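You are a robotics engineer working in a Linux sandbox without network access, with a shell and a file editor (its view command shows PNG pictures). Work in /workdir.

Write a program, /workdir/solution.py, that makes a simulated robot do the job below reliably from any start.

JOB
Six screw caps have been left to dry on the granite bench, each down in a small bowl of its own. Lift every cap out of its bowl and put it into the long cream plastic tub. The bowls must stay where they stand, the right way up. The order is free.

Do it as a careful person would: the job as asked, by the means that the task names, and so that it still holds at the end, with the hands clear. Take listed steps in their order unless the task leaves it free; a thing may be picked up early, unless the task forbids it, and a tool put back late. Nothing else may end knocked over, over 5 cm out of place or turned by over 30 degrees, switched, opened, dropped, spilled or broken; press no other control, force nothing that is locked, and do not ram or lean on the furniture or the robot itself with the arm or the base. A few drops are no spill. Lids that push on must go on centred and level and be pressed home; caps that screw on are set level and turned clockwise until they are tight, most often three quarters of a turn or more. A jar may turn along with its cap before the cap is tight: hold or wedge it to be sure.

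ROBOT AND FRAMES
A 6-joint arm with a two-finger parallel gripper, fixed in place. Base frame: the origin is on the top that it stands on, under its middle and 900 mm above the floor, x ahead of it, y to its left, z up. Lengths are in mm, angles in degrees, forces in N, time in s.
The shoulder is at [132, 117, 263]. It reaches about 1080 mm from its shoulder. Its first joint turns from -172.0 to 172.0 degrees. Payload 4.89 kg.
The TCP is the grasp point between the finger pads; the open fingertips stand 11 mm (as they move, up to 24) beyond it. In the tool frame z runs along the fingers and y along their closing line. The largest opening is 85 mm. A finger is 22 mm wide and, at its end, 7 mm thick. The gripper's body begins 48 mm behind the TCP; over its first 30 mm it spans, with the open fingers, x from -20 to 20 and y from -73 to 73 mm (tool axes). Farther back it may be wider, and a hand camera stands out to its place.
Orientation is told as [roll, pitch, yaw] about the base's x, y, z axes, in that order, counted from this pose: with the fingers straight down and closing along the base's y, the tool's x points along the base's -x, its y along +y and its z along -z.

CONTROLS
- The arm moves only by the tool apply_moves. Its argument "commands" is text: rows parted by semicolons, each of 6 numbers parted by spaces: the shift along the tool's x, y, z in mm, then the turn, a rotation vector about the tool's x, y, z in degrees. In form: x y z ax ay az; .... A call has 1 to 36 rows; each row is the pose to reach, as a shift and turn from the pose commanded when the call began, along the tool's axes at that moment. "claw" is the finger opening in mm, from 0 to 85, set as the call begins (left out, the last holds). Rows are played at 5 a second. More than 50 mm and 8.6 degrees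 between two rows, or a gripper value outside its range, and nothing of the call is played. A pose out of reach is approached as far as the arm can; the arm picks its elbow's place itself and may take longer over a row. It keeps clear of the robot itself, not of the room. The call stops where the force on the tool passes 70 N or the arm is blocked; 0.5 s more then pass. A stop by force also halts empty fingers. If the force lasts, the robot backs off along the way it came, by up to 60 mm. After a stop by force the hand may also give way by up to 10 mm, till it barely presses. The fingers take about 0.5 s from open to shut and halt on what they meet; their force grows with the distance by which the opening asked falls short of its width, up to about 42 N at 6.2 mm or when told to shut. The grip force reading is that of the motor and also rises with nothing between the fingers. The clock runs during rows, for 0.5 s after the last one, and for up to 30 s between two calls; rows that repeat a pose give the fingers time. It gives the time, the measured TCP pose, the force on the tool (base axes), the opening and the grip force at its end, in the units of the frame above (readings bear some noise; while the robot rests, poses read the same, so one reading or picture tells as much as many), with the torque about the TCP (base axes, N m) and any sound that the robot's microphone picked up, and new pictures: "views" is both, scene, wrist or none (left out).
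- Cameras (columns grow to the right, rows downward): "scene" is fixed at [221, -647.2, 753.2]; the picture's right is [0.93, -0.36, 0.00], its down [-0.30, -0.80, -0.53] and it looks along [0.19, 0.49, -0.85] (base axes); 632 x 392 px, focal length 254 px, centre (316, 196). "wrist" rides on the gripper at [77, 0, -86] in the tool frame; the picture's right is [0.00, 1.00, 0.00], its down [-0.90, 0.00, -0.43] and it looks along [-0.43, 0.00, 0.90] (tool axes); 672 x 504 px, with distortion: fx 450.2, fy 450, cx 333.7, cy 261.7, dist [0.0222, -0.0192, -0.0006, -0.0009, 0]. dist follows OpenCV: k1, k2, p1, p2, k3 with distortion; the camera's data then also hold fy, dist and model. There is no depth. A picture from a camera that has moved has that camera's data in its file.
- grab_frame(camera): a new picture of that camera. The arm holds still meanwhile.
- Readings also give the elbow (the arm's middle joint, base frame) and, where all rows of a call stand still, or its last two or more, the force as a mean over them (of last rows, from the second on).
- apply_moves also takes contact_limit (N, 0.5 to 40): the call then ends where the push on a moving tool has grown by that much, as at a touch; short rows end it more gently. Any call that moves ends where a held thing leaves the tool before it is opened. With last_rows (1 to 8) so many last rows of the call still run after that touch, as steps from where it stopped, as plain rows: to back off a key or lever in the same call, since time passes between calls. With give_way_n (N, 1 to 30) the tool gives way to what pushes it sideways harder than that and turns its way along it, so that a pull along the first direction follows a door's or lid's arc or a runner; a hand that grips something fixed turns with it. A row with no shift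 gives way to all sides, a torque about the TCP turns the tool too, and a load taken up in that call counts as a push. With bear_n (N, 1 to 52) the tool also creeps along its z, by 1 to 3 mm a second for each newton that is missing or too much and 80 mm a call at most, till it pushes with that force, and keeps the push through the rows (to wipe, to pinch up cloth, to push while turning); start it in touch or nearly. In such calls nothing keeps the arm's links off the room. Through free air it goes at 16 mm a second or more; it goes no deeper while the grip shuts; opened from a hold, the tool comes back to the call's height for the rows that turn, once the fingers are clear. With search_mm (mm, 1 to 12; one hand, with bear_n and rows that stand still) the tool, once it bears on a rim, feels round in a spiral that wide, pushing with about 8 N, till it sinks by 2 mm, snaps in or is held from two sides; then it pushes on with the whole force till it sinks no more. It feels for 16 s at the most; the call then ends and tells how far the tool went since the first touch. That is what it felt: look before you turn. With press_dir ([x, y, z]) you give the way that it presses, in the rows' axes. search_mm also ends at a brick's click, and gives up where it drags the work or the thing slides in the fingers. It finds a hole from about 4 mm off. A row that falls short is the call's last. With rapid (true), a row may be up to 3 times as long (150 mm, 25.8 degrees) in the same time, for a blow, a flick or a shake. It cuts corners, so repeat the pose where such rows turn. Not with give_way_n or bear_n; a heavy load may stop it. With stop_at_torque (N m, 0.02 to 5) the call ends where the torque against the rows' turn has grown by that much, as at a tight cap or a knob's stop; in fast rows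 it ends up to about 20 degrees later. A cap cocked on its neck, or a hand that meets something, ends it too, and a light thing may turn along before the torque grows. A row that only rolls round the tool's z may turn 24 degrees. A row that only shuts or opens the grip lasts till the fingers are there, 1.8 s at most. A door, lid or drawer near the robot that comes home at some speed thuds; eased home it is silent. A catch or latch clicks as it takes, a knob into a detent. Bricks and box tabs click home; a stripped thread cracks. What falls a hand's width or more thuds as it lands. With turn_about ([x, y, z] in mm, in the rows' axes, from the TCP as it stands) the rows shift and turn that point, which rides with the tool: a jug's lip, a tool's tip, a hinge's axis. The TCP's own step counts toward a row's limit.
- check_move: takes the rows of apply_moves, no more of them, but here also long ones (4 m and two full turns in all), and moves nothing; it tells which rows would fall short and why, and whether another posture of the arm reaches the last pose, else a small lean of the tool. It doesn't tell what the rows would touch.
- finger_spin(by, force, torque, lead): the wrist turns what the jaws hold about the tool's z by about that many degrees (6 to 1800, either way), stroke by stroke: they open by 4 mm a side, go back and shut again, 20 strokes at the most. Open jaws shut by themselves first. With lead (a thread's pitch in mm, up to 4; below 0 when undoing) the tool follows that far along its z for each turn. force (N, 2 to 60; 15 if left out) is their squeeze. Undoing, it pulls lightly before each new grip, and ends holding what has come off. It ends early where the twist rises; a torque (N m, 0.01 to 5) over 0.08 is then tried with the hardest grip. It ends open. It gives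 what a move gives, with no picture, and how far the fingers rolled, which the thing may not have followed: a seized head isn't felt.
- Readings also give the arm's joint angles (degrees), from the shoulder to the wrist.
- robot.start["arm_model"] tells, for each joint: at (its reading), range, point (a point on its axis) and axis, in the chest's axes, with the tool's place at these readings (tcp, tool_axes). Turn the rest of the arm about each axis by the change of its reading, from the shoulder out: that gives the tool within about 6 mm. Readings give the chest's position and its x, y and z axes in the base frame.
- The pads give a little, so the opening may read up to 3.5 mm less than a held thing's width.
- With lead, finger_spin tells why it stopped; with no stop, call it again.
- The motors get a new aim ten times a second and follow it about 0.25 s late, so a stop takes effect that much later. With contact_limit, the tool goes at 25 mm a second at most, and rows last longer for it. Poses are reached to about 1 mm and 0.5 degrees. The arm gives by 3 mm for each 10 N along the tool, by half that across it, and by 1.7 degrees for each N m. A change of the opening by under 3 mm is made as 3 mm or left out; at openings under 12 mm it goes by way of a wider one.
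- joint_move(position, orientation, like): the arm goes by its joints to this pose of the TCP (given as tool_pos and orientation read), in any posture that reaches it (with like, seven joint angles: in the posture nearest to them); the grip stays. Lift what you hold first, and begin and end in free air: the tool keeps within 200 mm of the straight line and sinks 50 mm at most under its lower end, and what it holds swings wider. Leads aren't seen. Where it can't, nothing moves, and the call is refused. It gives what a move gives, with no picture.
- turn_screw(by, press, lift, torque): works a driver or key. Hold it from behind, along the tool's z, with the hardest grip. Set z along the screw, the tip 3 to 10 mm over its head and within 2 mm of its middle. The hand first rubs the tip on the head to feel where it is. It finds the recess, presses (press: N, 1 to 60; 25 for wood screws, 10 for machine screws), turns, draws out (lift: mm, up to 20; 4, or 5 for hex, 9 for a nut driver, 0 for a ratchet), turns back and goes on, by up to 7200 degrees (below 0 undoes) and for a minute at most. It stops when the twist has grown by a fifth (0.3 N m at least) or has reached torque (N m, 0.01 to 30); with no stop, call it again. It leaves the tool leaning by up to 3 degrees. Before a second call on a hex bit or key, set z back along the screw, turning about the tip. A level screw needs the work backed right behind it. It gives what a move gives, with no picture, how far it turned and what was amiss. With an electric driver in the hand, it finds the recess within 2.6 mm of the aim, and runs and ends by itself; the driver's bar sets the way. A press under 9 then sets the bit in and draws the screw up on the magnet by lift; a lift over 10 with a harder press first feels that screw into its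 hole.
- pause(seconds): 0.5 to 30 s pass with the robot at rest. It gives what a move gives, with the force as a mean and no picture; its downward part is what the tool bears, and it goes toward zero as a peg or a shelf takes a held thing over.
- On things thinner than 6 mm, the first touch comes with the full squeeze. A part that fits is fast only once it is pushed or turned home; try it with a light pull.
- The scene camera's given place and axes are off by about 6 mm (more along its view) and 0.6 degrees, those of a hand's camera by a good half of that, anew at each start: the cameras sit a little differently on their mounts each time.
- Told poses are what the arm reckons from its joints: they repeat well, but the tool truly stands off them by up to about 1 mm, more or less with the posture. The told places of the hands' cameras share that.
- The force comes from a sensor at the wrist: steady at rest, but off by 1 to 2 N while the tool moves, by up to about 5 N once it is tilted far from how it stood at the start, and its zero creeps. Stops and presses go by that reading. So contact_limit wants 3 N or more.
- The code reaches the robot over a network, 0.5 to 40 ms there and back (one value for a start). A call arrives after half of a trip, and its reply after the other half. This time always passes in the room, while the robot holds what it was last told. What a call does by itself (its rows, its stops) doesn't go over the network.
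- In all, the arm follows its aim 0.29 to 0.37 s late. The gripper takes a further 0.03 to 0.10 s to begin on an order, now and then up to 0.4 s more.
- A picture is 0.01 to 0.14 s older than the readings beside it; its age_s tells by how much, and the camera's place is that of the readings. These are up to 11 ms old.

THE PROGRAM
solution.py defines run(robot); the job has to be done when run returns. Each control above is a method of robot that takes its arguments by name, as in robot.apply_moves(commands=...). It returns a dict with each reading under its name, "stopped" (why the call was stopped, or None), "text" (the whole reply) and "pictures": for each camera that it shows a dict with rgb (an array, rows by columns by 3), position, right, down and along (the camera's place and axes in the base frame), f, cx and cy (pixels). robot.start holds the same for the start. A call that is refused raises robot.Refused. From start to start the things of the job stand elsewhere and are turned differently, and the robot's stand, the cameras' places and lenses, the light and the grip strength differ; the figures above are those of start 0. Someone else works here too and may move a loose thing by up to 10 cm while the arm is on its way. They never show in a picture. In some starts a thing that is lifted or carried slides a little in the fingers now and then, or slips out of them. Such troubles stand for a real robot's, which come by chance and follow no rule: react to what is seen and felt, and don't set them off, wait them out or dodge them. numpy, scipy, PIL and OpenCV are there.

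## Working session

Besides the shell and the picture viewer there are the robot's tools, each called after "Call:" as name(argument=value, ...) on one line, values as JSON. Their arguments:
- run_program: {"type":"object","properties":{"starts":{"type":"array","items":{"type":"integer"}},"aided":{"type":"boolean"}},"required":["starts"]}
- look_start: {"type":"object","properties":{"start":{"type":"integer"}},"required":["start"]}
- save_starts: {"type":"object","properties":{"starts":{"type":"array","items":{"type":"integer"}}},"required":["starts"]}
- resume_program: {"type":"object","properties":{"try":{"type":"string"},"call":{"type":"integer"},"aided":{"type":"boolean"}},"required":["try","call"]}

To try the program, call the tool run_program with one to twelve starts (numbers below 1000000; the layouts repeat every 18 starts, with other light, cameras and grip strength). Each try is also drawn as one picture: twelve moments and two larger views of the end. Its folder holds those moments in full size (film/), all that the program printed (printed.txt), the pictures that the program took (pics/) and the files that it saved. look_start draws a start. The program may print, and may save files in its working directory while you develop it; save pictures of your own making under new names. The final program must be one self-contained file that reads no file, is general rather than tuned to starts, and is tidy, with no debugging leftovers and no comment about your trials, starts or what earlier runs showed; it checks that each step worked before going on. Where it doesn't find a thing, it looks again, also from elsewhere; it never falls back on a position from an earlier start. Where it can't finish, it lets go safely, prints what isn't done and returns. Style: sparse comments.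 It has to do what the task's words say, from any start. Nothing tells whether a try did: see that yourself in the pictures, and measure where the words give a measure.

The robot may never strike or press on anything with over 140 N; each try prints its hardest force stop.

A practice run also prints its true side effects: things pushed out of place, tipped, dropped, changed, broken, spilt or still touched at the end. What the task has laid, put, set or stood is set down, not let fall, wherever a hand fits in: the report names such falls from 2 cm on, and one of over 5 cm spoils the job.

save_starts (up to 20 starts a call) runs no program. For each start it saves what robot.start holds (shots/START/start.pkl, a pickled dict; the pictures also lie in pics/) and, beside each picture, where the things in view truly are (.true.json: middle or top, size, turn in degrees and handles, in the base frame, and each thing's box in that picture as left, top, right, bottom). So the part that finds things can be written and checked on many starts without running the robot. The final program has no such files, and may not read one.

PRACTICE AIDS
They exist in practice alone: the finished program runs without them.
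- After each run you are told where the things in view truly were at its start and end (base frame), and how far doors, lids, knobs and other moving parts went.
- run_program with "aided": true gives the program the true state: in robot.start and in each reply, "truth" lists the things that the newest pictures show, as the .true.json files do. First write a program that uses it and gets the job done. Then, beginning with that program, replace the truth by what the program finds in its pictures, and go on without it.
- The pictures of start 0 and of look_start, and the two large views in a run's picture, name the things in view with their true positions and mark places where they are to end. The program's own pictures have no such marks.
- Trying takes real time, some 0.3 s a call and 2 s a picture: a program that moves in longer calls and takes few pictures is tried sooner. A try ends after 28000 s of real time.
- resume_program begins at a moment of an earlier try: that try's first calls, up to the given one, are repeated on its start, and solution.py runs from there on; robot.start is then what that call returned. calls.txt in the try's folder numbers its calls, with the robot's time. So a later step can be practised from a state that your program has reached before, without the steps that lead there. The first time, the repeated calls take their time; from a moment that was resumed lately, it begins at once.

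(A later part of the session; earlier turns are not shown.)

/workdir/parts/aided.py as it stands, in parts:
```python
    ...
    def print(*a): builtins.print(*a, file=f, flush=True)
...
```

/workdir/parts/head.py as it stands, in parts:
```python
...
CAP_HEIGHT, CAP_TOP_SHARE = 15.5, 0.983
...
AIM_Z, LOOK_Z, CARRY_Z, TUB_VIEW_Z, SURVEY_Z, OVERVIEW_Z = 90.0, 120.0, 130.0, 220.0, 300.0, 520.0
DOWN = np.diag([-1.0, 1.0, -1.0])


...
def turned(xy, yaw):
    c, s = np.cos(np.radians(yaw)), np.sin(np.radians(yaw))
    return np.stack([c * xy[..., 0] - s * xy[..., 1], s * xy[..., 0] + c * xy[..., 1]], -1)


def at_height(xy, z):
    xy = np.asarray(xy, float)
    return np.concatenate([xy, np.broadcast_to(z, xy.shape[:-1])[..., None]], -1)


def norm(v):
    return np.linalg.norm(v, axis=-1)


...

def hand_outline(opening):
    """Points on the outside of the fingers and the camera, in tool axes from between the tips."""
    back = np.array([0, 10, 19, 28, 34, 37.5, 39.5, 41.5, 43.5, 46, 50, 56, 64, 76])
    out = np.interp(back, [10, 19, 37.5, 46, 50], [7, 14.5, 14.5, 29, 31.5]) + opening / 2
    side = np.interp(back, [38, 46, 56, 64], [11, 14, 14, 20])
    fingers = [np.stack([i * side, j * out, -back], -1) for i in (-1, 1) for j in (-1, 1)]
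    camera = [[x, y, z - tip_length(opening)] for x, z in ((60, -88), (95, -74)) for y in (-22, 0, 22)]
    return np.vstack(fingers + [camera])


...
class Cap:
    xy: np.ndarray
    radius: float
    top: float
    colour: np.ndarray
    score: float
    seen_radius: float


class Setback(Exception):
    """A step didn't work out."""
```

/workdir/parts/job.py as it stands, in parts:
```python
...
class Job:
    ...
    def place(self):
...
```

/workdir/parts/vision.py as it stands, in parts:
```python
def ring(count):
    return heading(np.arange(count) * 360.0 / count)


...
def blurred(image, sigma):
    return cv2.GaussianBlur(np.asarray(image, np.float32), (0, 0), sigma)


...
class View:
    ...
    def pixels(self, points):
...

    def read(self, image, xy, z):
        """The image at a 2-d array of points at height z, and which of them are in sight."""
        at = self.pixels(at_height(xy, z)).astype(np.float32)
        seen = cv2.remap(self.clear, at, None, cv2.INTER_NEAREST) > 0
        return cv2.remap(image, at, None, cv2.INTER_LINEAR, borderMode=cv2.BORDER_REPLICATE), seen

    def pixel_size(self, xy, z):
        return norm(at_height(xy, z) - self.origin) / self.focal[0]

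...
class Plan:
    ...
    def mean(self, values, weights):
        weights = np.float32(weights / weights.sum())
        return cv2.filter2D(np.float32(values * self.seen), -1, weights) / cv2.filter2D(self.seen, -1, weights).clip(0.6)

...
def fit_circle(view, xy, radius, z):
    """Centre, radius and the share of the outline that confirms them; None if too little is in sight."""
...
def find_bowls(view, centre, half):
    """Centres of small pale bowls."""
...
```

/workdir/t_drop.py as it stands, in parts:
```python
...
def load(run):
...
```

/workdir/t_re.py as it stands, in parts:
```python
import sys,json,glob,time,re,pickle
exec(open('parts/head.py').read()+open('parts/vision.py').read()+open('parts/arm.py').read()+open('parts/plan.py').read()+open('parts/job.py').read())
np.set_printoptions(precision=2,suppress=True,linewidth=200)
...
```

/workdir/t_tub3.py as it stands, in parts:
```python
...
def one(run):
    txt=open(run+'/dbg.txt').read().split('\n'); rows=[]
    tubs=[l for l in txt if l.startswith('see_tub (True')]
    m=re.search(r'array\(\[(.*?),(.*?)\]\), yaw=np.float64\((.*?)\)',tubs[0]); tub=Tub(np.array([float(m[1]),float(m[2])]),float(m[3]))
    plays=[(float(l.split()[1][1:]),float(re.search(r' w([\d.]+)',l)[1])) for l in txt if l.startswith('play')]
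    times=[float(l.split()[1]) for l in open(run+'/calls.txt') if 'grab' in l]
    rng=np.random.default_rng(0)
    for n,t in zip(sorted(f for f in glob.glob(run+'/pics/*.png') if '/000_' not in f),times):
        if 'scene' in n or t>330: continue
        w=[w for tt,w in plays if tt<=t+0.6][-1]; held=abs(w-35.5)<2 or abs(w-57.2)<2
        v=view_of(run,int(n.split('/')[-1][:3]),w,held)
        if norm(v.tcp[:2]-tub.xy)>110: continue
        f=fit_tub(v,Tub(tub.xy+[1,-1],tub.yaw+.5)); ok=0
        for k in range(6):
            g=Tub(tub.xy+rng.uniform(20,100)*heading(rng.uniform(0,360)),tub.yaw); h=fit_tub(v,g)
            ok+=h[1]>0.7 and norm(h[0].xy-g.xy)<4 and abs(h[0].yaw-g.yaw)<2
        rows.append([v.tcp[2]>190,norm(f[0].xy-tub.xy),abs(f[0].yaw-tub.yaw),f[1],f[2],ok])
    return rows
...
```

Call:
run_program(starts=[302,303,304,306,307,309,311,313], aided=true)

```text
start 302: the program ran to its end; ended at 302 s after 159 calls; force stops 0; side effects: sweetener/cap was dropped, not set down; honey bottle/cap was dropped, not set down; soy bottle/cap was dropped, not set down; fabric softener bottle/cap was dropped, not set down; sweetener bottle cap was let fall 7 cm into its place; honey bottle cap was let fall 9 cm into its place; picture: runs/012_start302/film.png
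truly, at the start (base frame, mm): strawberry jam jar lid middle [301.0, -237.0, 15.0], turned -45.0 degrees; food tub middle [597.0, -717.0, 30.0], turned 48.0 degrees; peanut butter jar lid middle [400.0, -336.0, 15.0], turned -45.0 degrees; sweetener bottle cap middle [205.0, -332.0, 15.0], turned -45.0 degrees; honey bottle cap middle [304.0, -431.0, 15.0], turned -45.0 degrees; soy sauce bottle cap middle [403.0, -530.0, 15.0], turned -45.0 degrees; fabric softener bottle cap middle [499.0, -435.0, 15.0], turned -45.0 degrees; bowl middle [205.0, -332.0, 24.0], turned -45.0 degrees; bowl middle [163.0, -502.0, 27.0], turned -45.0 degrees; potato ricer ram middle [21.0, -658.0, 241.0], slid to -0.0 (shut 0.0, open 83.0); bowl middle [304.0, -431.0, 24.0], turned -45.0 degrees; glass middle [0.0, -382.0, 55.0], turned -45.0 degrees; oiling dauber middle [35.0, -474.0, 33.0], turned -45.0 degrees; potato ricer lever middle [-36.0, -666.0, 395.0], turned to -0.0 degrees (shut 0.0, open 95.0); bowl middle [301.0, -237.0, 26.0], turned -45.0 degrees; bowl middle [400.0, -336.0, 26.0], turned -45.0 degrees
truly, at the end (base frame, mm): strawberry jam jar lid middle [517.0, -563.0, 8.0], turned -57.0 degrees; food tub middle [597.0, -717.0, 30.0], turned 48.0 degrees; peanut butter jar lid middle [479.0, -540.0, 17.0], turned 66.0 degrees; sweetener bottle cap middle [419.0, -550.0, 38.0], turned 26.0 degrees; honey bottle cap middle [393.0, -516.0, 19.0], turned -49.0 degrees; soy sauce bottle cap middle [419.0, -544.0, 20.0], turned -26.0 degrees; fabric softener bottle cap middle [580.0, -614.0, 8.0], turned -20.0 degrees; bowl middle [403.0, -530.0, 26.0], turned -45.0 degrees; bowl middle [499.0, -435.0, 26.0], turned -45.0 degrees; boiled potato middle [302.0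, -621.0, 25.0], turned -42.0 degrees; bowl middle [304.0, -431.0, 24.0], turned -45.0 degrees; saucer middle [290.0, -643.0, 11.0], turned -45.0 degrees; boiled potato middle [282.0, -661.0, 24.0], turned -47.0 degrees; bowl middle [400.0, -336.0, 26.0], turned -45.0 degrees; coffee bean cup middle [431.0, -771.0, 40.0], turned -45.0 degrees; bowl middle [163.0, -502.0, 27.0], turned -45.0 degrees
truly, parts that move: potato ricer ram slides from 0 (shut) to 83 (open) mm: -0 at the start, -0 to -0 on the way, -0 at the end; potato ricer lever turns from 0 (shut) to 95 (open) degrees: -0 at the start, -0 to -0 on the way, -0 at the end

start 303: the program ran to its end; ended at 326 s after 175 calls; force stops 0; side effects: sweetener/cap was dropped, not set down; honey bottle/cap was dropped, not set down; soy bottle/cap was dropped, not set down; fabric softener bottle/cap was dropped, not set down; sweetener bottle cap was let fall 6 cm into its place; honey bottle cap was let fall 5 cm into its place; picture: runs/012_start303/film.png
truly, at the start (base frame, mm): strawberry jam jar lid middle [301.0, -237.0, 15.0], turned -45.0 degrees; food tub middle [655.0, -757.0, 30.0], turned -82.0 degrees; peanut butter jar lid middle [400.0, -336.0, 15.0], turned -45.0 degrees; sweetener bottle cap middle [205.0, -332.0, 15.0], turned -45.0 degrees; honey bottle cap middle [304.0, -431.0, 15.0], turned -45.0 degrees; soy sauce bottle cap middle [403.0, -530.0, 15.0], turned -45.0 degrees; fabric softener bottle cap middle [499.0, -435.0, 15.0], turned -45.0 degrees; boiled potato middle [302.0, -621.0, 25.0], turned -42.0 degrees; bowl middle [403.0, -530.0, 26.0], turned -45.0 degrees; bowl middle [304.0, -431.0, 24.0], turned -45.0 degrees; boiled potato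 middle [282.0, -661.0, 24.0], turned -47.0 degrees; bowl middle [163.0, -502.0, 27.0], turned -45.0 degrees; saucer middle [290.0, -643.0, 11.0], turned -45.0 degrees; bowl middle [499.0, -435.0, 26.0], turned -45.0 degrees; bowl middle [205.0, -332.0, 24.0], turned -45.0 degrees; bowl middle [400.0, -336.0, 26.0], turned -45.0 degrees
truly, at the end (base frame, mm): strawberry jam jar lid middle [380.0, -440.0, 8.0], turned -84.0 degrees; food tub middle [655.0, -757.0, 30.0], turned -82.0 degrees; peanut butter jar lid middle [497.0, -547.0, 8.0], turned -18.0 degrees; sweetener bottle cap middle [535.0, -644.0, 8.0], turned -6.0 degrees; honey bottle cap middle [488.0, -586.0, 16.0], turned -39.0 degrees; soy sauce bottle cap middle [553.0, -731.0, 8.0], turned -140.0 degrees; fabric softener bottle cap middle [534.0, -545.0, 17.0], turned 147.0 degrees; coffee bean cup middle [431.0, -771.0, 40.0], turned -45.0 degrees; bowl middle [403.0, -530.0, 26.0], turned -45.0 degrees; bowl middle [499.0, -435.0, 26.0], turned -45.0 degrees; chickpea cup middle [495.0, -863.0, 40.0], turned -45.0 degrees; boiled potato middle [302.0, -621.0, 25.0], turned -42.0 degrees; saucer middle [290.0, -643.0, 11.0], turned -45.0 degrees; boiled potato middle [282.0, -661.0, 24.0], turned -47.0 degrees; bowl middle [304.0, -431.0, 24.0], turned -45.0 degrees; bowl middle [400.0, -336.0, 26.0], turned -45.0 degrees
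truly, parts that move: kitchen scale tare button slides from 0 (shut) to 2 (open) mm: -0 at the start, -0 to -0 on the way, -0 at the end

start 304: the program ran to its end; ended at 344 s after 183 calls; force stops 0; side effects: sweetener/cap was dropped, not set down; fabric softener bottle/cap was dropped, not set down; sweetener bottle cap was let fall 7 cm into its place; soy sauce bottle cap was let fall 5 cm into its place; fabric softener bottle cap was let fall 10 cm into its place; picture: runs/012_start304/film.png
truly, at the start (base frame, mm): strawberry jam jar lid middle [301.0, -237.0, 15.0], turned -45.0 degrees; food tub middle [615.0, -614.0, 30.0], turned 140.0 degrees; peanut butter jar lid middle [400.0, -336.0, 15.0], turned -45.0 degrees; sweetener bottle cap middle [205.0, -332.0, 15.0], turned -45.0 degrees; honey bottle cap middle [304.0, -431.0, 15.0], turned -45.0 degrees; soy sauce bottle cap middle [403.0, -530.0, 15.0], turned -45.0 degrees; fabric softener bottle cap middle [499.0, -435.0, 15.0], turned -45.0 degrees; bowl middle [400.0, -336.0, 26.0], turned -45.0 degrees; bowl middle [301.0, -237.0, 26.0], turned -45.0 degrees; bowl middle [304.0, -431.0, 24.0], turned -45.0 degrees; bowl middle [499.0, -435.0, 26.0], turned -45.0 degrees; bowl middle [205.0, -332.0, 24.0], turned -45.0 degrees; bowl middle [403.0, -530.0, 26.0], turned -45.0 degrees; bowl middle [163.0, -502.0, 27.0], turned -45.0 degrees; boiled potato middle [302.0, -621.0, 25.0], turned -42.0 degrees
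truly, at the end (base frame, mm): strawberry jam jar lid middle [424.0, -407.0, 60.0], turned -19.0 degrees; food tub middle [615.0, -614.0, 30.0], turned 140.0 degrees; peanut butter jar lid middle [388.0, -326.0, 22.0], turned -18.0 degrees; sweetener bottle cap middle [525.0, -509.0, 17.0], turned 67.0 degrees; honey bottle cap middle [447.0, -489.0, 58.0], turned 2.0 degrees; soy sauce bottle cap middle [489.0, -555.0, 8.0], turned -140.0 degrees; fabric softener bottle cap middle [549.0, -510.0, 8.0], turned 173.0 degrees; bowl middle [400.0, -336.0, 26.0], turned -45.0 degrees; bowl middle [301.0, -237.0, 26.0], turned -45.0 degrees; bowl middle [499.0, -435.0, 26.0], turned -45.0 degrees; bowl middle [304.0, -431.0, 24.0], turned -45.0 degrees; bowl middle [205.0, -332.0, 24.0], turned -45.0 degrees; bowl middle [403.0, -530.0, 26.0], turned -45.0 degrees; bowl middle [163.0, -502.0, 27.0], turned -45.0 degrees; boiled potato middle [302.0, -621.0, 25.0], turned -42.0 degrees; saucer middle [290.0, -643.0, 11.0], turned -45.0 degrees

start 306: the program ran to its end; ended at 351 s after 179 calls; force stops 0; side effects: sweetener/cap was dropped, not set down; honey bottle/cap was dropped, not set down; soy bottle/cap was dropped, not set down; fabric softener bottle/cap was dropped, not set down; sweetener bottle cap was let fall 9 cm into its place; honey bottle cap was let fall 6 cm into its place; picture: runs/012_start306/film.png
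truly, at the start (base frame, mm): strawberry jam jar lid middle [265.0, -202.0, 15.0], turned -45.0 degrees; food tub middle [680.0, -704.0, 30.0], turned 100.0 degrees; peanut butter jar lid middle [364.0, -301.0, 15.0], turned -45.0 degrees; sweetener bottle cap middle [170.0, -297.0, 15.0], turned -45.0 degrees; honey bottle cap middle [269.0, -396.0, 15.0], turned -45.0 degrees; soy sauce bottle cap middle [368.0, -495.0, 15.0], turned -45.0 degrees; fabric softener bottle cap middle [463.0, -400.0, 15.0], turned -45.0 degrees; potato ricer ram middle [-14.0, -622.0, 241.0], slid to -0.0 (shut 0.0, open 83.0); potato ricer lever middle [-72.0, -631.0, 395.0], turned to -0.0 degrees (shut 0.0, open 95.0); oiling dauber middle [0.0, -438.0, 33.0], turned -45.0 degrees; glass middle [-35.0, -346.0, 55.0], turned -45.0 degrees; oil dish middle [-64.0, -488.0, 18.0], turned -45.0 degrees; bowl middle [127.0, -467.0, 27.0], turned -45.0 degrees; strawberry middle [-216.0, -558.0, 20.0], turned 162.0 degrees; bowl middle [-226.0, -580.0, 37.0], turned -45.0 degrees; bowl middle [170.0, -297.0, 24.0], turned -45.0 degrees
truly, at the end (base frame, mm): strawberry jam jar lid middle [576.0, -521.0, 8.0], turned 2.0 degrees; food tub middle [680.0, -704.0, 30.0], turned 100.0 degrees; sweetener bottle cap middle [374.0, -504.0, 15.0], turned 36.0 degrees; honey bottle cap middle [524.0, -561.0, 8.0], turned -4.0 degrees; soy sauce bottle cap middle [441.0, -545.0, 8.0], turned -55.0 degrees; bowl middle [463.0, -400.0, 26.0], turned -45.0 degrees; bowl middle [368.0, -495.0, 26.0], turned -45.0 degrees; bowl middle [364.0, -301.0, 26.0], turned -45.0 degrees; boiled potato middle [266.0, -586.0, 25.0], turned -42.0 degrees; bowl middle [269.0, -396.0, 24.0], turned -45.0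 degrees; saucer middle [255.0, -608.0, 11.0], turned -45.0 degrees; boiled potato middle [247.0, -626.0, 24.0], turned -47.0 degrees
truly, parts that move: potato ricer ram slides from 0 (shut) to 83 (open) mm: -0 at the start, -0 to -0 on the way, -0 at the end; potato ricer lever turns from 0 (shut) to 95 (open) degrees: -0 at the start, -0 to -0 on the way, -0 at the end; kitchen scale tare button slides from 0 (shut) to 2 (open) mm: -0 at the start, -0 to -0 on the way, -0 at the end

start 307: the program ran to its end; ended at 294 s after 155 calls; force stops 0; side effects: honey bottle/cap was dropped, not set down; fabric softener bottle/cap was dropped, not set down; sweetener bottle cap was let fall 4 cm into its place; honey bottle cap was let fall 8 cm into its place; fabric softener bottle cap was let fall 6 cm into its place; picture: runs/012_start307/film.png
truly, at the start (base frame, mm): strawberry jam jar lid middle [380.0, 45.0, 15.0], turned 0.0 degrees; food tub middle [847.0, -80.0, 30.0], turned 3.0 degrees; peanut butter jar lid middle [520.0, 45.0, 15.0], turned 0.0 degrees; sweetener bottle cap middle [380.0, -90.0, 15.0], turned 0.0 degrees; honey bottle cap middle [520.0, -90.0, 15.0], turned 0.0 degrees; soy sauce bottle cap middle [660.0, -90.0, 15.0], turned 0.0 degrees; fabric softener bottle cap middle [660.0, 45.0, 15.0], turned 0.0 degrees; bowl middle [520.0, -90.0, 24.0], turned 0.0 degrees; bowl middle [380.0, -90.0, 24.0], turned 0.0 degrees; bowl middle [470.0, -240.0, 27.0], turned 0.0 degrees; bowl middle [520.0, 45.0, 26.0], turned 0.0 degrees; bowl middle [380.0, 45.0, 26.0], turned 0.0 degrees; bowl middle [660.0, -90.0, 26.0], turned 0.0 degrees; potato ricer ram middle [480.0, -450.0, 241.0], slid to -0.0 (shut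 0.0, open 83.0); boiled potato middle [653.0, -226.0, 25.0], turned 3.0 degrees; bowl middle [660.0, 45.0, 26.0], turned 0.0 degrees
truly, at the end (base frame, mm): strawberry jam jar lid middle [585.0, -19.0, 8.0], turned -35.0 degrees; food tub middle [847.0, -80.0, 30.0], turned 3.0 degrees; peanut butter jar lid middle [506.0, 53.0, 22.0], turned 126.0 degrees; sweetener bottle cap middle [642.0, -98.0, 25.0], turned -73.0 degrees; honey bottle cap middle [664.0, -108.0, 25.0], turned -78.0 degrees; soy sauce bottle cap middle [735.0, -98.0, 59.0], turned 34.0 degrees; fabric softener bottle cap middle [741.0, -3.0, 8.0], turned 27.0 degrees; bowl middle [520.0, 45.0, 26.0], turned 0.0 degrees; bowl middle [660.0, 45.0, 26.0], turned 0.0 degrees; bowl middle [660.0, -90.0, 26.0], turned 0.0 degrees; bowl middle [520.0, -90.0, 24.0], turned 0.0 degrees; bowl middle [380.0, 45.0, 26.0], turned 0.0 degrees; bowl middle [380.0, -90.0, 24.0], turned 0.0 degrees; boiled potato middle [653.0, -226.0, 25.0], turned 3.0 degrees; saucer middle [660.0, -250.0, 11.0], turned 0.0 degrees; bowl middle [470.0, -240.0, 27.0], turned 0.0 degrees
truly, parts that move: potato ricer ram slides from 0 (shut) to 83 (open) mm: -0 at the start, -0 to -0 on the way, -0 at the end

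start 309: the program ran to its end; ended at 296 s after 154 calls; force stops 0; side effects: sweetener/cap was dropped, not set down; honey bottle/cap was dropped, not set down; soy bottle/cap was dropped, not set down; fabric softener bottle/cap was dropped, not set down; sweetener bottle cap was let fall 5 cm into its place; honey bottle cap was let fall 5 cm into its place; picture: runs/012_start309/film.png
truly, at the start (base frame, mm): strawberry jam jar lid middle [301.0, -237.0, 15.0], turned -45.0 degrees; food tub middle [747.0, -735.0, 30.0], turned 159.0 degrees; peanut butter jar lid middle [400.0, -336.0, 15.0], turned -45.0 degrees; sweetener bottle cap middle [205.0, -332.0, 15.0], turned -45.0 degrees; honey bottle cap middle [304.0, -431.0, 15.0], turned -45.0 degrees; soy sauce bottle cap middle [403.0, -530.0, 15.0], turned -45.0 degrees; fabric softener bottle cap middle [499.0, -435.0, 15.0], turned -45.0 degrees; bowl middle [400.0, -336.0, 26.0], turned -45.0 degrees; bowl middle [499.0, -435.0, 26.0], turned -45.0 degrees; bowl middle [304.0, -431.0, 24.0], turned -45.0 degrees; bowl middle [301.0, -237.0, 26.0], turned -45.0 degrees; bowl middle [403.0, -530.0, 26.0], turned -45.0 degrees; bowl middle [205.0, -332.0, 24.0], turned -45.0 degrees; bowl middle [163.0, -502.0, 27.0], turned -45.0 degrees; boiled potato middle [302.0, -621.0, 25.0], turned -42.0 degrees; saucer middle [290.0, -643.0, 11.0], turned -45.0 degrees
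truly, at the end (base frame, mm): 
truly, parts that move: kitchen scale tare button slides from 0 (shut) to 2 (open) mm: -0 at the start, -0 to -0 on the way, -0 at the end

start 311: the program ran to its end; ended at 277 s after 142 calls; force stops 0; side effects: sweetener/cap was dropped, not set down; honey bottle/cap was dropped, not set down; soy bottle/cap was dropped, not set down; fabric softener bottle/cap was dropped, not set down; sweetener bottle cap was let fall 8 cm into its place; honey bottle cap was let fall 9 cm into its place; picture: runs/012_start311/film.png
truly, at the start (base frame, mm): strawberry jam jar lid middle [265.0, -202.0, 15.0], turned -45.0 degrees; food tub middle [590.0, -663.0, 30.0], turned 75.0 degrees; peanut butter jar lid middle [364.0, -301.0, 15.0], turned -45.0 degrees; sweetener bottle cap middle [170.0, -297.0, 15.0], turned -45.0 degrees; honey bottle cap middle [269.0, -396.0, 15.0], turned -45.0 degrees; soy sauce bottle cap middle [368.0, -495.0, 15.0], turned -45.0 degrees; fabric softener bottle cap middle [463.0, -400.0, 15.0], turned -45.0 degrees; bowl middle [265.0, -202.0, 26.0], turned -45.0 degrees; bowl middle [364.0, -301.0, 26.0], turned -45.0 degrees; bowl middle [463.0, -400.0, 26.0], turned -45.0 degrees
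truly, at the end (base frame, mm): strawberry jam jar lid middle [354.0, -389.0, 8.0], turned -137.0 degrees; food tub middle [590.0, -663.0, 30.0], turned 75.0 degrees; peanut butter jar lid middle [510.0, -522.0, 12.0], turned -82.0 degrees; sweetener bottle cap middle [493.0, -614.0, 8.0], turned 123.0 degrees; honey bottle cap middle [336.0, -435.0, 8.0], turned 150.0 degrees; soy sauce bottle cap middle [464.0, -577.0, 8.0], turned -68.0 degrees; bowl middle [463.0, -400.0, 26.0], turned -45.0 degrees; bowl middle [368.0, -495.0, 26.0], turned -45.0 degrees; coffee bean cup middle [396.0, -735.0, 40.0], turned -45.0 degrees; bowl middle [364.0, -301.0, 26.0], turned -45.0 degrees; boiled potato middle [266.0, -586.0, 25.0], turned -42.0 degrees; bowl middle [269.0, -396.0, 24.0], turned -45.0 degrees; saucer middle [255.0, -608.0, 11.0], turned -45.0 degrees; meal bowl middle [552.0, -905.0, 28.0], turned -45.0 degrees; bowl middle [127.0, -467.0, 27.0], turned -45.0 degrees; bowl middle [265.0, -202.0, 26.0], turned -45.0 degrees
truly, parts that move: kitchen scale tare button slides from 0 (shut) to 2 (open) mm: -0 at the start, -0 to -0 on the way, -0 at the end

start 313: the program ran to its end; ended at 271 s after 145 calls; force stops 0; side effects: honey bottle/cap was dropped, not set down; soy bottle/cap was dropped, not set down; fabric softener bottle/cap was dropped, not set down; sweetener bottle cap was let fall 5 cm into its place; honey bottle cap was let fall 8 cm into its place; soy sauce bottle cap was let fall 9 cm into its place; picture: runs/012_start313/film.png
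truly, at the start (base frame, mm): strawberry jam jar lid middle [265.0, -201.0, 15.0], turned -45.0 degrees; food tub middle [563.0, -615.0, 30.0], turned 17.0 degrees; peanut butter jar lid middle [364.0, -300.0, 15.0], turned -45.0 degrees; sweetener bottle cap middle [170.0, -297.0, 15.0], turned -45.0 degrees; honey bottle cap middle [269.0, -396.0, 15.0], turned -45.0 degrees; soy sauce bottle cap middle [368.0, -495.0, 15.0], turned -45.0 degrees; fabric softener bottle cap middle [463.0, -399.0, 15.0], turned -45.0 degrees; bowl middle [368.0, -495.0, 26.0], turned -45.0 degrees; bowl middle [269.0, -396.0, 24.0], turned -45.0 degrees; bowl middle [463.0, -399.0, 26.0], turned -45.0 degrees; bowl middle [364.0, -300.0, 26.0], turned -45.0 degrees; boiled potato middle [267.0, -586.0, 25.0], turned -42.0 degrees; boiled potato middle [247.0, -625.0, 24.0], turned -47.0 degrees; saucer middle [255.0, -608.0, 11.0], turned -45.0 degrees; bowl middle [127.0, -467.0, 27.0], turned -45.0 degrees; bowl middle [170.0, -297.0, 24.0], turned -45.0 degrees
truly, at the end (base frame, mm): strawberry jam jar lid middle [333.0, -409.0, 29.0], turned -103.0 degrees; food tub middle [563.0, -615.0, 30.0], turned 17.0 degrees; peanut butter jar lid middle [502.0, -522.0, 24.0], turned 116.0 degrees; sweetener bottle cap middle [369.0, -470.0, 30.0], turned -66.0 degrees; honey bottle cap middle [376.0, -511.0, 24.0], turned -108.0 degrees; soy sauce bottle cap middle [358.0, -488.0, 15.0], turned 142.0 degrees; bowl middle [269.0, -396.0, 24.0], turned -45.0 degrees; bowl middle [368.0, -495.0, 26.0], turned -45.0 degrees; bowl middle [364.0, -300.0, 26.0], turned -45.0 degrees; bowl middle [463.0, -399.0, 26.0], turned -45.0 degrees; boiled potato middle [267.0, -586.0, 25.0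], turned -42.0 degrees; bowl middle [170.0, -297.0, 24.0], turned -45.0 degrees; bowl middle [265.0, -201.0, 26.0], turned -45.0 degrees; bowl middle [127.0, -467.0, 27.0], turned -45.0 degrees; saucer middle [255.0, -608.0, 11.0], turned -45.0 degrees; boiled potato middle [247.0, -625.0, 24.0], turned -47.0 degrees
```

```bash
cd /workdir && cat > t_dl.py <<'E'
exec(open('t_drop.py').read().split("if __name__")[0])
for run in sorted(glob.glob('runs/012_*')):
    d=load(run); out=[]
    for l in d['log']:
        t=l['known'][l['name']]; c=np.array(t['centre']); near=np.sort(norm(d['homes']-c[:2]))
        out.append('%s%d h%d z%d t%d n%d/%d m%d%s'%(l['name'][:3],l['cap'][1],l['z'],c[2],t.get('tilt',0),near[0],near[1],norm(c[:2]-l['drop']),'' if l['now']-t['at']<30 else ' STALE'))
    print(run[-3:],' | '.join(out))
E
python3 t_dl.py
```

```text
302 fab18 h130 z8 t0 n195/195 m1 | soy18 h100 z20 t18 n20/131 m15 | str29 h130 z8 t0 n119/127 m0 | pea29 h100 z17 t160 n77/104 m29 | hon18 h130 z18 t11 n17/124 m5 | swe18 h100 z15 t0 n8/130 m19 | swe18 h130 z38 t10 n24/136 m7
303 soy18 h130 z8 t180 n250/304 m32 | pea29 h100 z8 t0 n93/115 m3 | fab18 h130 z17 t34 n118/129 m56 | hon18 h100 z15 t0 n9/135 m15 | hon18 h130 z15 t0 n10/135 m0 | hon18 h100 z16 t31 n100/155 m2 | str29 h130 z8 t180 n77/92 m51 | swe18 h100 z8 t0 n173/215 m1
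304 fab18 h130 z15 t180 n9/132 m36 | soy18 h100 z8 t180 n90/117 m35 | fab18 h130 z8 t180 n86/142 m4 | hon18 h100 z58 t23 n61/74 m2 | str29 h130 z60 t0 n75/79 m0 | pea29 h100 z15 t180 n5/136 m29 | swe18 h130 z17 t37 n78/125 m60 | pea29 h100 z22 t15 n13/125 m53
306 soy18 h130 z8 t0 n90/148 m1 | fab18 h100 z15 t0 n8/133 m27 | fab18 h130 z12 t0 n368/372 m111 | swe18 h130 z15 t180 n12/141 m51 | hon18 h100 z8 t0 n170/171 m1 | pea29 h130 z29 t80 n71/101 m47 | str29 h100 z8 t0 n161/211 m2
307 soy18 h130 z15 t0 n6/137 m25 | fab18 h100 z8 t0 n89/114 m6 | hon18 h130 z25 t89 n21/118 m14 | soy18 h100 z59 t42 n71/161 m5 | pea29 h130 z22 t165 n19/120 m63 | swe18 h100 z25 t89 n24/117 m29 | str29 h130 z8 t0 n89/91 m6
309 fab18 h130 z8 t0 n146/185 m2 | soy18 h100 z8 t0 n261/267 m6 | pea29 h130 z8 t180 n83/187 m106 | hon18 h100 z17 t40 n162/187 m115 | swe18 h130 z15 t0 n7/126 m28 | swe18 h100 z18 t90 n71/73 m25 | str29 h130 z15 t0 n4/136 m390
311 soy18 h130 z8 t0 n130/182 m4 | fab18 h100 z8 t0 n136/150 m5 | hon18 h130 z8 t180 n63/79 m26 | str29 h100 z8 t180 n87/91 m56 | swe18 h130 z8 t180 n176/221 m118 | pea29 h100 z12 t0 n136/145 m1
313 soy18 h130 z15 t180 n13/126 m58 | fab18 h100 z8 t0 n140/145 m21 | hon18 h130 z26 t132 n12/132 m35 | pea29 h130 z24 t180 n127/135 m29 | swe18 h100 z30 t156 n26/118 m17 | str29 h130 z29 t90 n64/94 m63
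```

```bash
cd /workdir && cat > parts/stray.py <<'E'


def tinted(view, colour):
    """Where a picture shows this colour, lit or shaded."""
    strength = norm(colour[1:])
    along, across = (view.colours[..., 1:] @ way / strength for way in (colour[1:], turned(colour[1:], 90)))
    mask = (along > max(0.42 * strength, 0.13)) & (np.abs(across) < 0.05 + 0.27 * along) & (view.clear > 0)
    return cv2.morphologyEx(mask.astype(np.uint8), cv2.MORPH_OPEN, np.ones((2, 2)), anchor=(0, 0))
E
cat > t_mask.py <<'E'
exec(open('t_drop.py').read().split("if __name__")[0]+open('parts/stray.py').read())
tiles=[]
for run in sorted(glob.glob('runs/012_*')):
    d=load(run)
    for l in d['log']:
        if sys.argv[1]!='all' and not l['name'].startswith(tuple(sys.argv[1].split(','))): continue
        t=l['known'][l['name']]; c=np.array(t['centre']); col=[]
        for v in l['views'][:3:2]:
            m=tinted(v,l['cap'][2]); im=np.ascontiguousarray(v.picture['rgb'][:,:,::-1]); im2=im.copy(); im2[m>0]=(255,0,255)
            for I in (im,im2):
                p=v.pixels(c).astype(int); s=int(50*450/norm(c-v.origin))
                I=cv2.copyMakeBorder(I,600,600,600,600,cv2.BORDER_CONSTANT)
                p=(p+600).clip(s,[672+1200-s,504+1200-s]); col.append(cv2.resize(I[p[1]-s:p[1]+s,p[0]-s:p[0]+s],(110,110)))
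        while len(col)<4: col.append(np.zeros((110,110,3),np.uint8))
        tiles.append(np.vstack(col)); print(l['name'][:3],l['cap'][2],end='; ')
while len(tiles)%11: tiles.append(tiles[0]*0)
cv2.imwrite('v/mask.png',np.vstack([np.hstack(tiles[i:i+11]) for i in range(0,len(tiles),11)]))
E
python3 t_mask.py fab,soy
```

```text
fab [-0.36  0.39 -0.35]; soy [-0.08  0.18 -0.68]; soy [-0.09  0.17 -0.7 ]; fab [-0.37  0.37 -0.28]; fab [-0.4   0.37 -0.29]; soy [-0.1   0.2  -1.02]; fab [-0.66  0.27 -0.14]; soy [-0.08  0.16 -0.56]; fab [-0.34  0.37 -0.29]; fab [-0.35  0.36 -0.29]; soy [-0.13  0.21 -1.31]; fab [-0.46  0.37 -0.35]; soy [-0.16  0.21 -1.41]; fab [-0.45  0.36 -0.31]; soy [-0.13  0.21 -1.35]; soy [-0.14  0.21 -1.69]; fab [-0.44  0.39 -0.37]; soy [-0.14  0.2  -1.46]; fab [-0.46  0.36 -0.36]; 
```

View /workdir/v/mask.png

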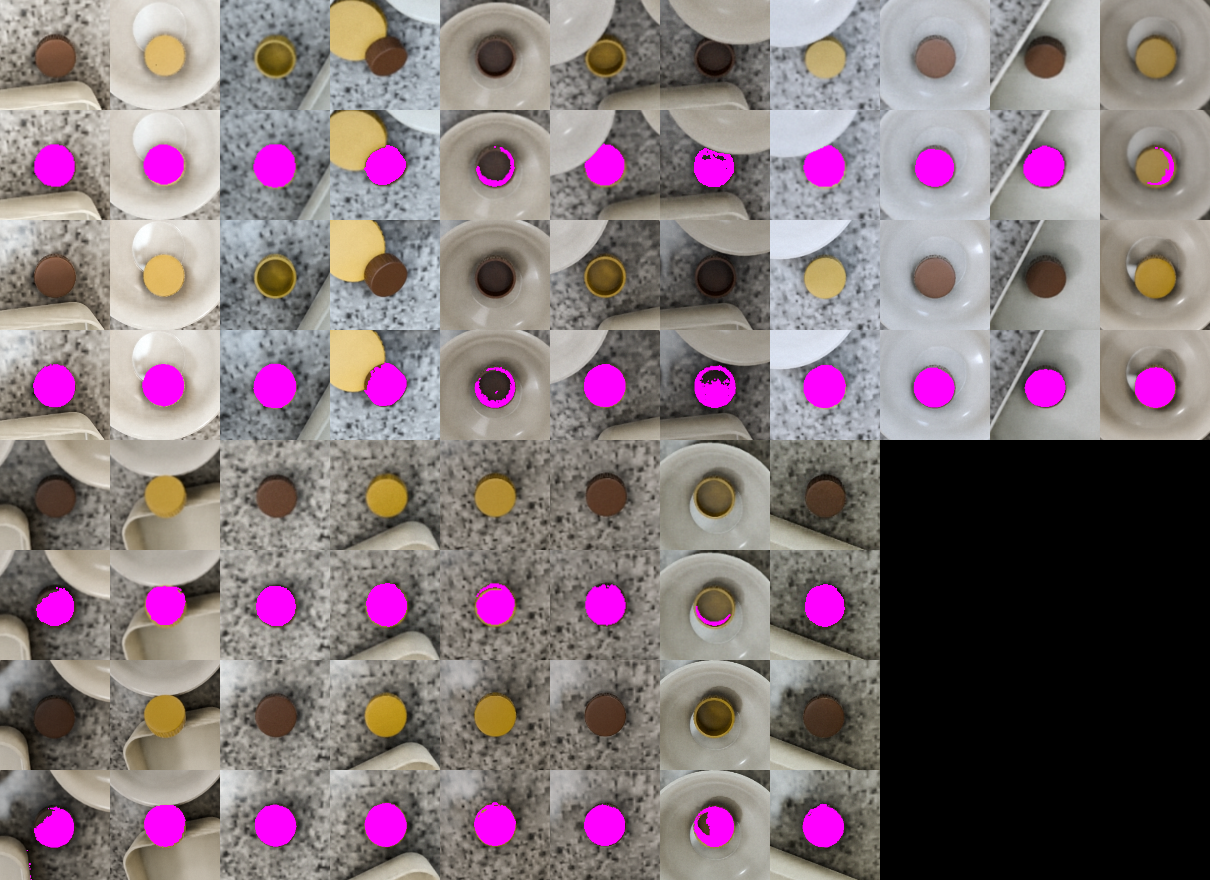

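```bash
cd /workdir && cp -r parts parts_bak1 && python3 - <<'E'
s=open('parts/head.py').read()
s=s.replace('''def hand_outline(opening):
    """Points on the outside of the fingers and the camera, in tool axes from between the tips."""
    back = np.array([0, 10, 19, 28, 34, 37.5, 39.5, 41.5, 43.5, 46, 50, 56, 64, 76])
    out = np.interp(back, [10, 19, 37.5, 46, 50], [7, 14.5, 14.5, 29, 31.5]) + opening / 2
    side = np.interp(back, [38, 46, 56, 64], [11, 14, 14, 20])
    fingers = [np.stack([i * side, j * out, -back], -1) for i in (-1, 1) for j in (-1, 1)]
''','''def finger_size(back):
    """Half the width and the thickness of a finger, so far behind its tip."""
    return np.interp(back, [38, 46, 56, 64], [11, 14, 14, 20]), np.interp(back, [10, 19, 37.5, 46, 50], [7, 14.5, 14.5, 29, 31.5])


def hand_outline(opening):
    """Points on the outside of the fingers and the camera, in tool axes from between the tips."""
    back = np.array([0, 10, 19, 28, 34, 37.5, 39.5, 41.5, 43.5, 46, 50, 56, 64, 76])
    side, thick = finger_size(back)
    fingers = [np.stack([i * side, j * (thick + opening / 2), -back], -1) for i in (-1, 1) for j in (-1, 1)]
''')
s=s.replace('''DOWN = np.diag([-1.0, 1.0, -1.0])
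''','''UP, DOWN = np.array([0.0, 0.0, 1.0]), np.diag([-1.0, 1.0, -1.0])
''')
s=s.replace('''    seen_radius: float

''','''    seen_radius: float
    axis: tuple = (0.0, 0.0, 1.0)

    def extent(self, way):
        """Half the cap's size along a unit direction."""
        along = np.abs(way @ self.axis).clip(max=1)
        return self.radius * np.sqrt(1 - along ** 2) + CAP_HEIGHT / 2 * along

    @property
    def middle(self):
        return at_height(self.xy, self.top - self.extent(UP))

    def posed(self, middle, axis):
        cap = replace(self, xy=middle[:2], axis=axis)
        cap.top = middle[2] + cap.extent(UP)
        return cap

    def rims(self):
        across = np.linalg.svd([self.axis])[2][1:]
        return np.vstack([self.middle + side * CAP_HEIGHT / 2 * np.array(self.axis) + self.radius * ring(60) @ across for side in (-1, 1)])

''')
open('parts/head.py','w').write(s)
s=open('parts/vision.py').read()
s=s.replace('''    def read(self, image, xy, z):''','''    def place(self, pixel, z):
        ray = np.r_[(pixel - [self.picture["cx"], self.picture["cy"]]) / self.focal, 1] @ self.axes
        return (self.origin + ray * (z - self.origin[2]) / min(ray[2], -0.01))[:2]

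    def read(self, image, xy, z):''')
open('parts/vision.py','w').write(s)
E
cat > parts/stray.py <<'E'


def tinted(view, colour):
    """Where a picture shows this colour, lit or shaded."""
    strength = norm(colour[1:])
    along, across = (view.colours[..., 1:] @ way / strength for way in (colour[1:], turned(colour[1:], 90)))
    mask = (along > np.clip(0.42 * strength, 0.13, 0.3)) & (np.abs(across) < 0.05 + 0.27 * along) & (view.clear > 0)
    return (blurred(mask, 1.0) > 0.45).astype(np.uint8)


def find_patches(view, cap):
    """Places and pixel outlines of the patches that have a cap's colour and might be it."""
    patches = []
    for contour in cv2.findContours(tinted(view, cap.colour), cv2.RETR_EXTERNAL, cv2.CHAIN_APPROX_SIMPLE)[0]:
        hull = cv2.convexHull(contour)
        xy = view.place((hull.min((0, 1)) + hull.max((0, 1))) / 2, CAP_HEIGHT)
        if 0.15 < cv2.contourArea(hull) * (view.pixel_size(xy, CAP_HEIGHT) / cap.radius) ** 2 / np.pi < 2.5:
            patches.append((xy, hull[:, 0]))
    return patches


def fit_pose(cap, sightings):
    """The cap posed so as to fill its outlines in several views, parts of which may be hidden. The score tells how well."""
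    ways = ring(24).T

    def posed(v):
        return cap.posed(v[:3], Rotation.from_rotvec([v[3], v[4], 0]).apply(UP))

    def residuals(v):
        model = posed(v)
        rims = model.rims()
        gaps = np.concatenate([((outline @ ways).max(0) - (view.pixels(rims) @ ways).max(0)) * view.pixel_size(v[:2], v[2])
                               for view, outline in sightings])
        return np.r_[np.where(gaps > 0, np.sqrt(1 + 4 * np.abs(gaps)) / 2 - 0.5, -np.sqrt(np.log1p(gaps ** 2) / 2)),
                     3 * min(rims[:, 2].min(), 0), 1.5 * norm(model.axis[:2]), 1.5 * np.prod(np.abs(model.axis[2])) * norm(model.axis[:2])]

    leans = [np.zeros(2)] + [tilt * way for tilt in (0.6, 1.4) for way in ring(6)]
    fit = min((least_squares(residuals, [*cap.xy, 20, *lean], x_scale=[1, 1, 3, 0.1, 0.1], max_nfev=25) for lean in leans),
              key=lambda fit: fit.cost)
    return replace(posed(fit.x), score=np.mean(np.abs(fit.fun[:-3]) < 0.6))
E
cat > t_pose.py <<'E'
exec(open('t_drop.py').read().split("if __name__")[0]+open('parts/stray.py').read())
from multiprocessing import Pool
def one(run):
    d=load(run); out=[]; res=[]
    for l in d['log']:
        t=l['known'][l['name']]; c=np.array(t['centre']); cap=Cap(c[:2]+[4,-3],l['cap'][1],22,l['cap'][2],1,1)
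        s=[]
        for v in l['views']:
            p=[p for p in find_patches(v,cap) if norm(p[0]-cap.xy)<25]
            if p: s.append((v,min(p,key=lambda p:norm(p[0]-cap.xy))[1]))
        if len(s)<2: out.append(l['name'][:3]+' NONE %d/%d'%(len(s),len(l['views']))); res.append(None); continue
        t0=time.time(); f=fit_pose(cap,s); tilt=np.degrees(np.arccos(abs(f.axis[2]))); tt=t.get('tilt',0); tt=min(tt,180-tt); e=f.middle-c
        out.append('%s %d %.1f %+.1f t%d/%d s%.2f'%(l['name'][:3],len(s),norm(e[:2]),e[2],tilt,tt,f.score)); res.append((f.middle,f.axis))
    return run,run[-3:]+' '+' | '.join(out)+' %.1fs'%(time.time()-t0),res
R=Pool(8).map(one,sorted(glob.glob('runs/01[12]_*')))
for r in R: print(r[1])
pickle.dump({r[0]:r[2] for r in R},open('v/poses.pkl','wb'))
E
nproc; OMP_NUM_THREADS=1 python3 t_pose.py
```

```text
2
301 hon 3 1.0 +1.6 t47/45 s0.99 | fab 2 1.1 -0.2 t0/0 s0.58 | pea 3 0.3 +4.2 t9/0 s0.93 | swe 3 0.8 +3.4 t88/89 s0.88 | str 3 1.2 +2.1 t10/0 s0.99 | str 3 0.6 +0.1 t17/0 s0.96 1.8s
302 fab 4 0.6 +1.0 t4/0 s0.76 | soy 4 1.3 -0.7 t13/18 s0.85 | str 4 0.2 -0.2 t0/0 s0.96 | pea 4 1.0 +0.9 t3/20 s0.64 | hon 4 0.8 -0.5 t3/11 s0.66 | swe 4 0.1 +1.1 t5/0 s0.89 | swe 4 0.5 +0.7 t8/10 s0.85 1.4s
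303 soy 4 0.8 +0.5 t2/0 s0.94 | pea 4 0.5 -0.4 t0/0 s0.95 | fab 4 0.4 +0.7 t42/34 s0.74 | hon 4 1.2 -0.5 t9/0 s0.77 | hon 4 1.1 -0.6 t10/0 s0.81 | hon 4 1.1 +0.8 t36/31 s0.83 | str 4 0.5 +1.4 t3/0 s0.73 | swe 4 0.9 +0.6 t0/0 s1.00 0.8s
304 fab 4 2.2 -4.2 t10/0 s0.49 | soy 4 0.5 +1.5 t5/0 s0.83 | fab 4 1.0 +0.8 t3/0 s0.59 | hon 4 0.4 +0.5 t17/23 s0.92 | str 4 0.4 -0.2 t4/0 s0.92 | pea 4 0.5 +1.3 t5/0 s0.95 | swe 4 3.7 +15.6 t19/37 s0.23 | pea 4 0.8 +2.2 t20/15 s0.88 0.9s
306 soy 4 1.2 +0.3 t2/0 s0.90 | fab 4 2.2 -3.5 t9/0 s0.46 | fab 4 1.8 -1.2 t10/0 s0.61 | swe 4 1.8 +0.4 t9/0 s0.86 | hon 4 0.8 +0.3 t0/0 s0.97 | pea 4 1.9 +0.6 t83/80 s0.70 | str 4 0.3 -0.3 t0/0 s1.00 0.5s
307 soy 4 0.9 +1.8 t8/0 s0.82 | fab 4 1.8 +1.4 t5/0 s0.44 | hon 4 1.5 -0.5 t85/89 s0.48 | soy 4 0.3 +0.3 t45/42 s0.90 | pea 4 0.2 +1.0 t17/15 s0.82 | swe 4 0.5 +2.2 t89/89 s0.81 | str 4 0.6 +0.8 t2/0 s0.80 1.9s
309 fab 4 0.6 -0.4 t0/0 s0.55 | soy 4 1.1 +0.4 t2/0 s0.94 | pea 4 0.1 +0.3 t1/0 s0.72 | hon 4 0.9 +0.3 t38/40 s0.97 | swe 4 0.5 +1.3 t5/0 s0.86 | swe 4 0.4 +1.4 t86/90 s0.79 | str NONE 0/1 2.4s
311 soy 4 0.8 +0.7 t1/0 s0.98 | fab 4 0.8 +0.5 t3/0 s0.56 | hon 4 1.1 +1.9 t7/0 s0.69 | str 4 1.2 +1.5 t3/0 s0.86 | swe 4 0.8 +1.2 t4/0 s0.76 | pea 4 0.8 -0.9 t1/0 s0.98 1.9s
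313 soy 4 1.0 +1.9 t8/0 s0.77 | fab 4 1.2 +0.7 t3/0 s0.59 | hon 4 1.3 -0.0 t51/48 s0.90 | pea 4 1.3 +0.3 t2/0 s0.89 | swe 4 2.0 +4.3 t34/24 s0.55 | str 4 1.3 +1.2 t89/90 s0.82 0.5s
```

```bash
cd /workdir && cat > t_bowl.py <<'E'
exec(open('t_drop.py').read().split("if __name__")[0]+open('parts/stray.py').read())
rows=[]
for run in sorted(glob.glob('runs/012_*'))[::2]:
    d=load(run); 
    K=d['log'][-1]['known']; B=np.array([[*t['centre'][:2],t['size'][0]/2] for n,t in K.items() if t['name']=='bowl' and np.min(norm(d['homes']-t['centre'][:2]))<10])
    for l in d['log'][:4]:
        c=np.array(l['known'][l['name']]['centre'][:2])
        for k,v in enumerate(l['views']):
            for b in find_bowls(v,c,150):
                t=B[norm(B[:,:2]-b).argmin()]
                fs=[fit_circle(v,b,R,0.87*R) for R in (55,60)]
                fs=[(f[2]-0.1*abs(f[1]-R),f) for f,R in zip(fs,(55,60)) if f]
                f=max(fs,key=lambda f:f[0])[1] if fs else (b,0,0)
                rows.append([k>0,norm(b-t[:2]),norm(f[0]-t[:2]),f[1]-t[2],f[2],t[2]])
R=np.array(rows)
for k in (0,1):
    r=R[R[:,0]==k]; print(len(r),'coarse',np.percentile(r[:,1],[50,90,100]),'fit',np.percentile(r[:,2],[50,90,100]),'dR',np.percentile(r[:,3],[0,10,50,90,100]),'sup',np.percentile(r[:,4],[0,10,50]))
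    r=r[r[:,4]>0.7]; print(len(r),'fit',np.percentile(r[:,2],[50,90,100]),'dR',np.percentile(r[:,3],[0,10,50,90,100]))
E
python3 t_bowl.py; grep -h "^pick" runs/00[89]_*/dbg.txt | awk '{print $2,$(NF-1),$NF}' | sed 's/np.float64//g' | sort | awk 'NR%4==0' | tr '\n' ' '
```

```text
40 coarse [  1.16   6.67 143.49] fit [  1.1    2.83 148.77] dR [-6.47 -1.01 -0.31 -0.21 -0.05] sup [0.45 0.79 0.89]
37 fit [1.08 1.94 2.9 ] dR [-1.16 -0.46 -0.31 -0.2  -0.05]
84 coarse [  1.8    7.83 246.5 ] fit [  1.51   5.66 244.95] dR [-60.   -60.    -0.66  -0.1    2.17] sup [0.   0.   0.83]
58 fit [1.13 2.5  3.76] dR [-2.08 -1.06 -0.6   0.13  2.17]
('r18 35.2, (22.56326313546571)) ('r18 35.5, (22.74326313546571)) ('r18 35.5, (22.799263135465715)) ('r18 35.5, (22.87526313546571)) ('r18 35.6, (22.619263135465715)) ('r18 35.6, (22.74326313546571)) ('r18 35.6, (22.815263135465713)) ('r18 35.6, (22.851263135465715)) ('r18 35.6, (22.855263135465712)) ('r18 35.6, (22.88726313546571)) ('r18 35.6, (22.943263135465713)) ('r18 35.6, (22.95926313546571)) ('r18 35.7, (22.671263135465715)) ('r18 35.7, (22.903263135465714)) ('r18 35.7, (23.091263135465717)) ('r29 57.1, (18.955505882219256)) ('r29 57.1, (21.209999999999994)) ('r29 57.2, (18.88750588221925)) ('r29 57.2, (18.995505882219256)) ('r29 57.2, (20.982)) ('r29 57.3, (18.923505882219253)) ('r29 57.4, (19.039505882219252)) RAISED been seen') RAISED been seen') RAISED been seen') 
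```

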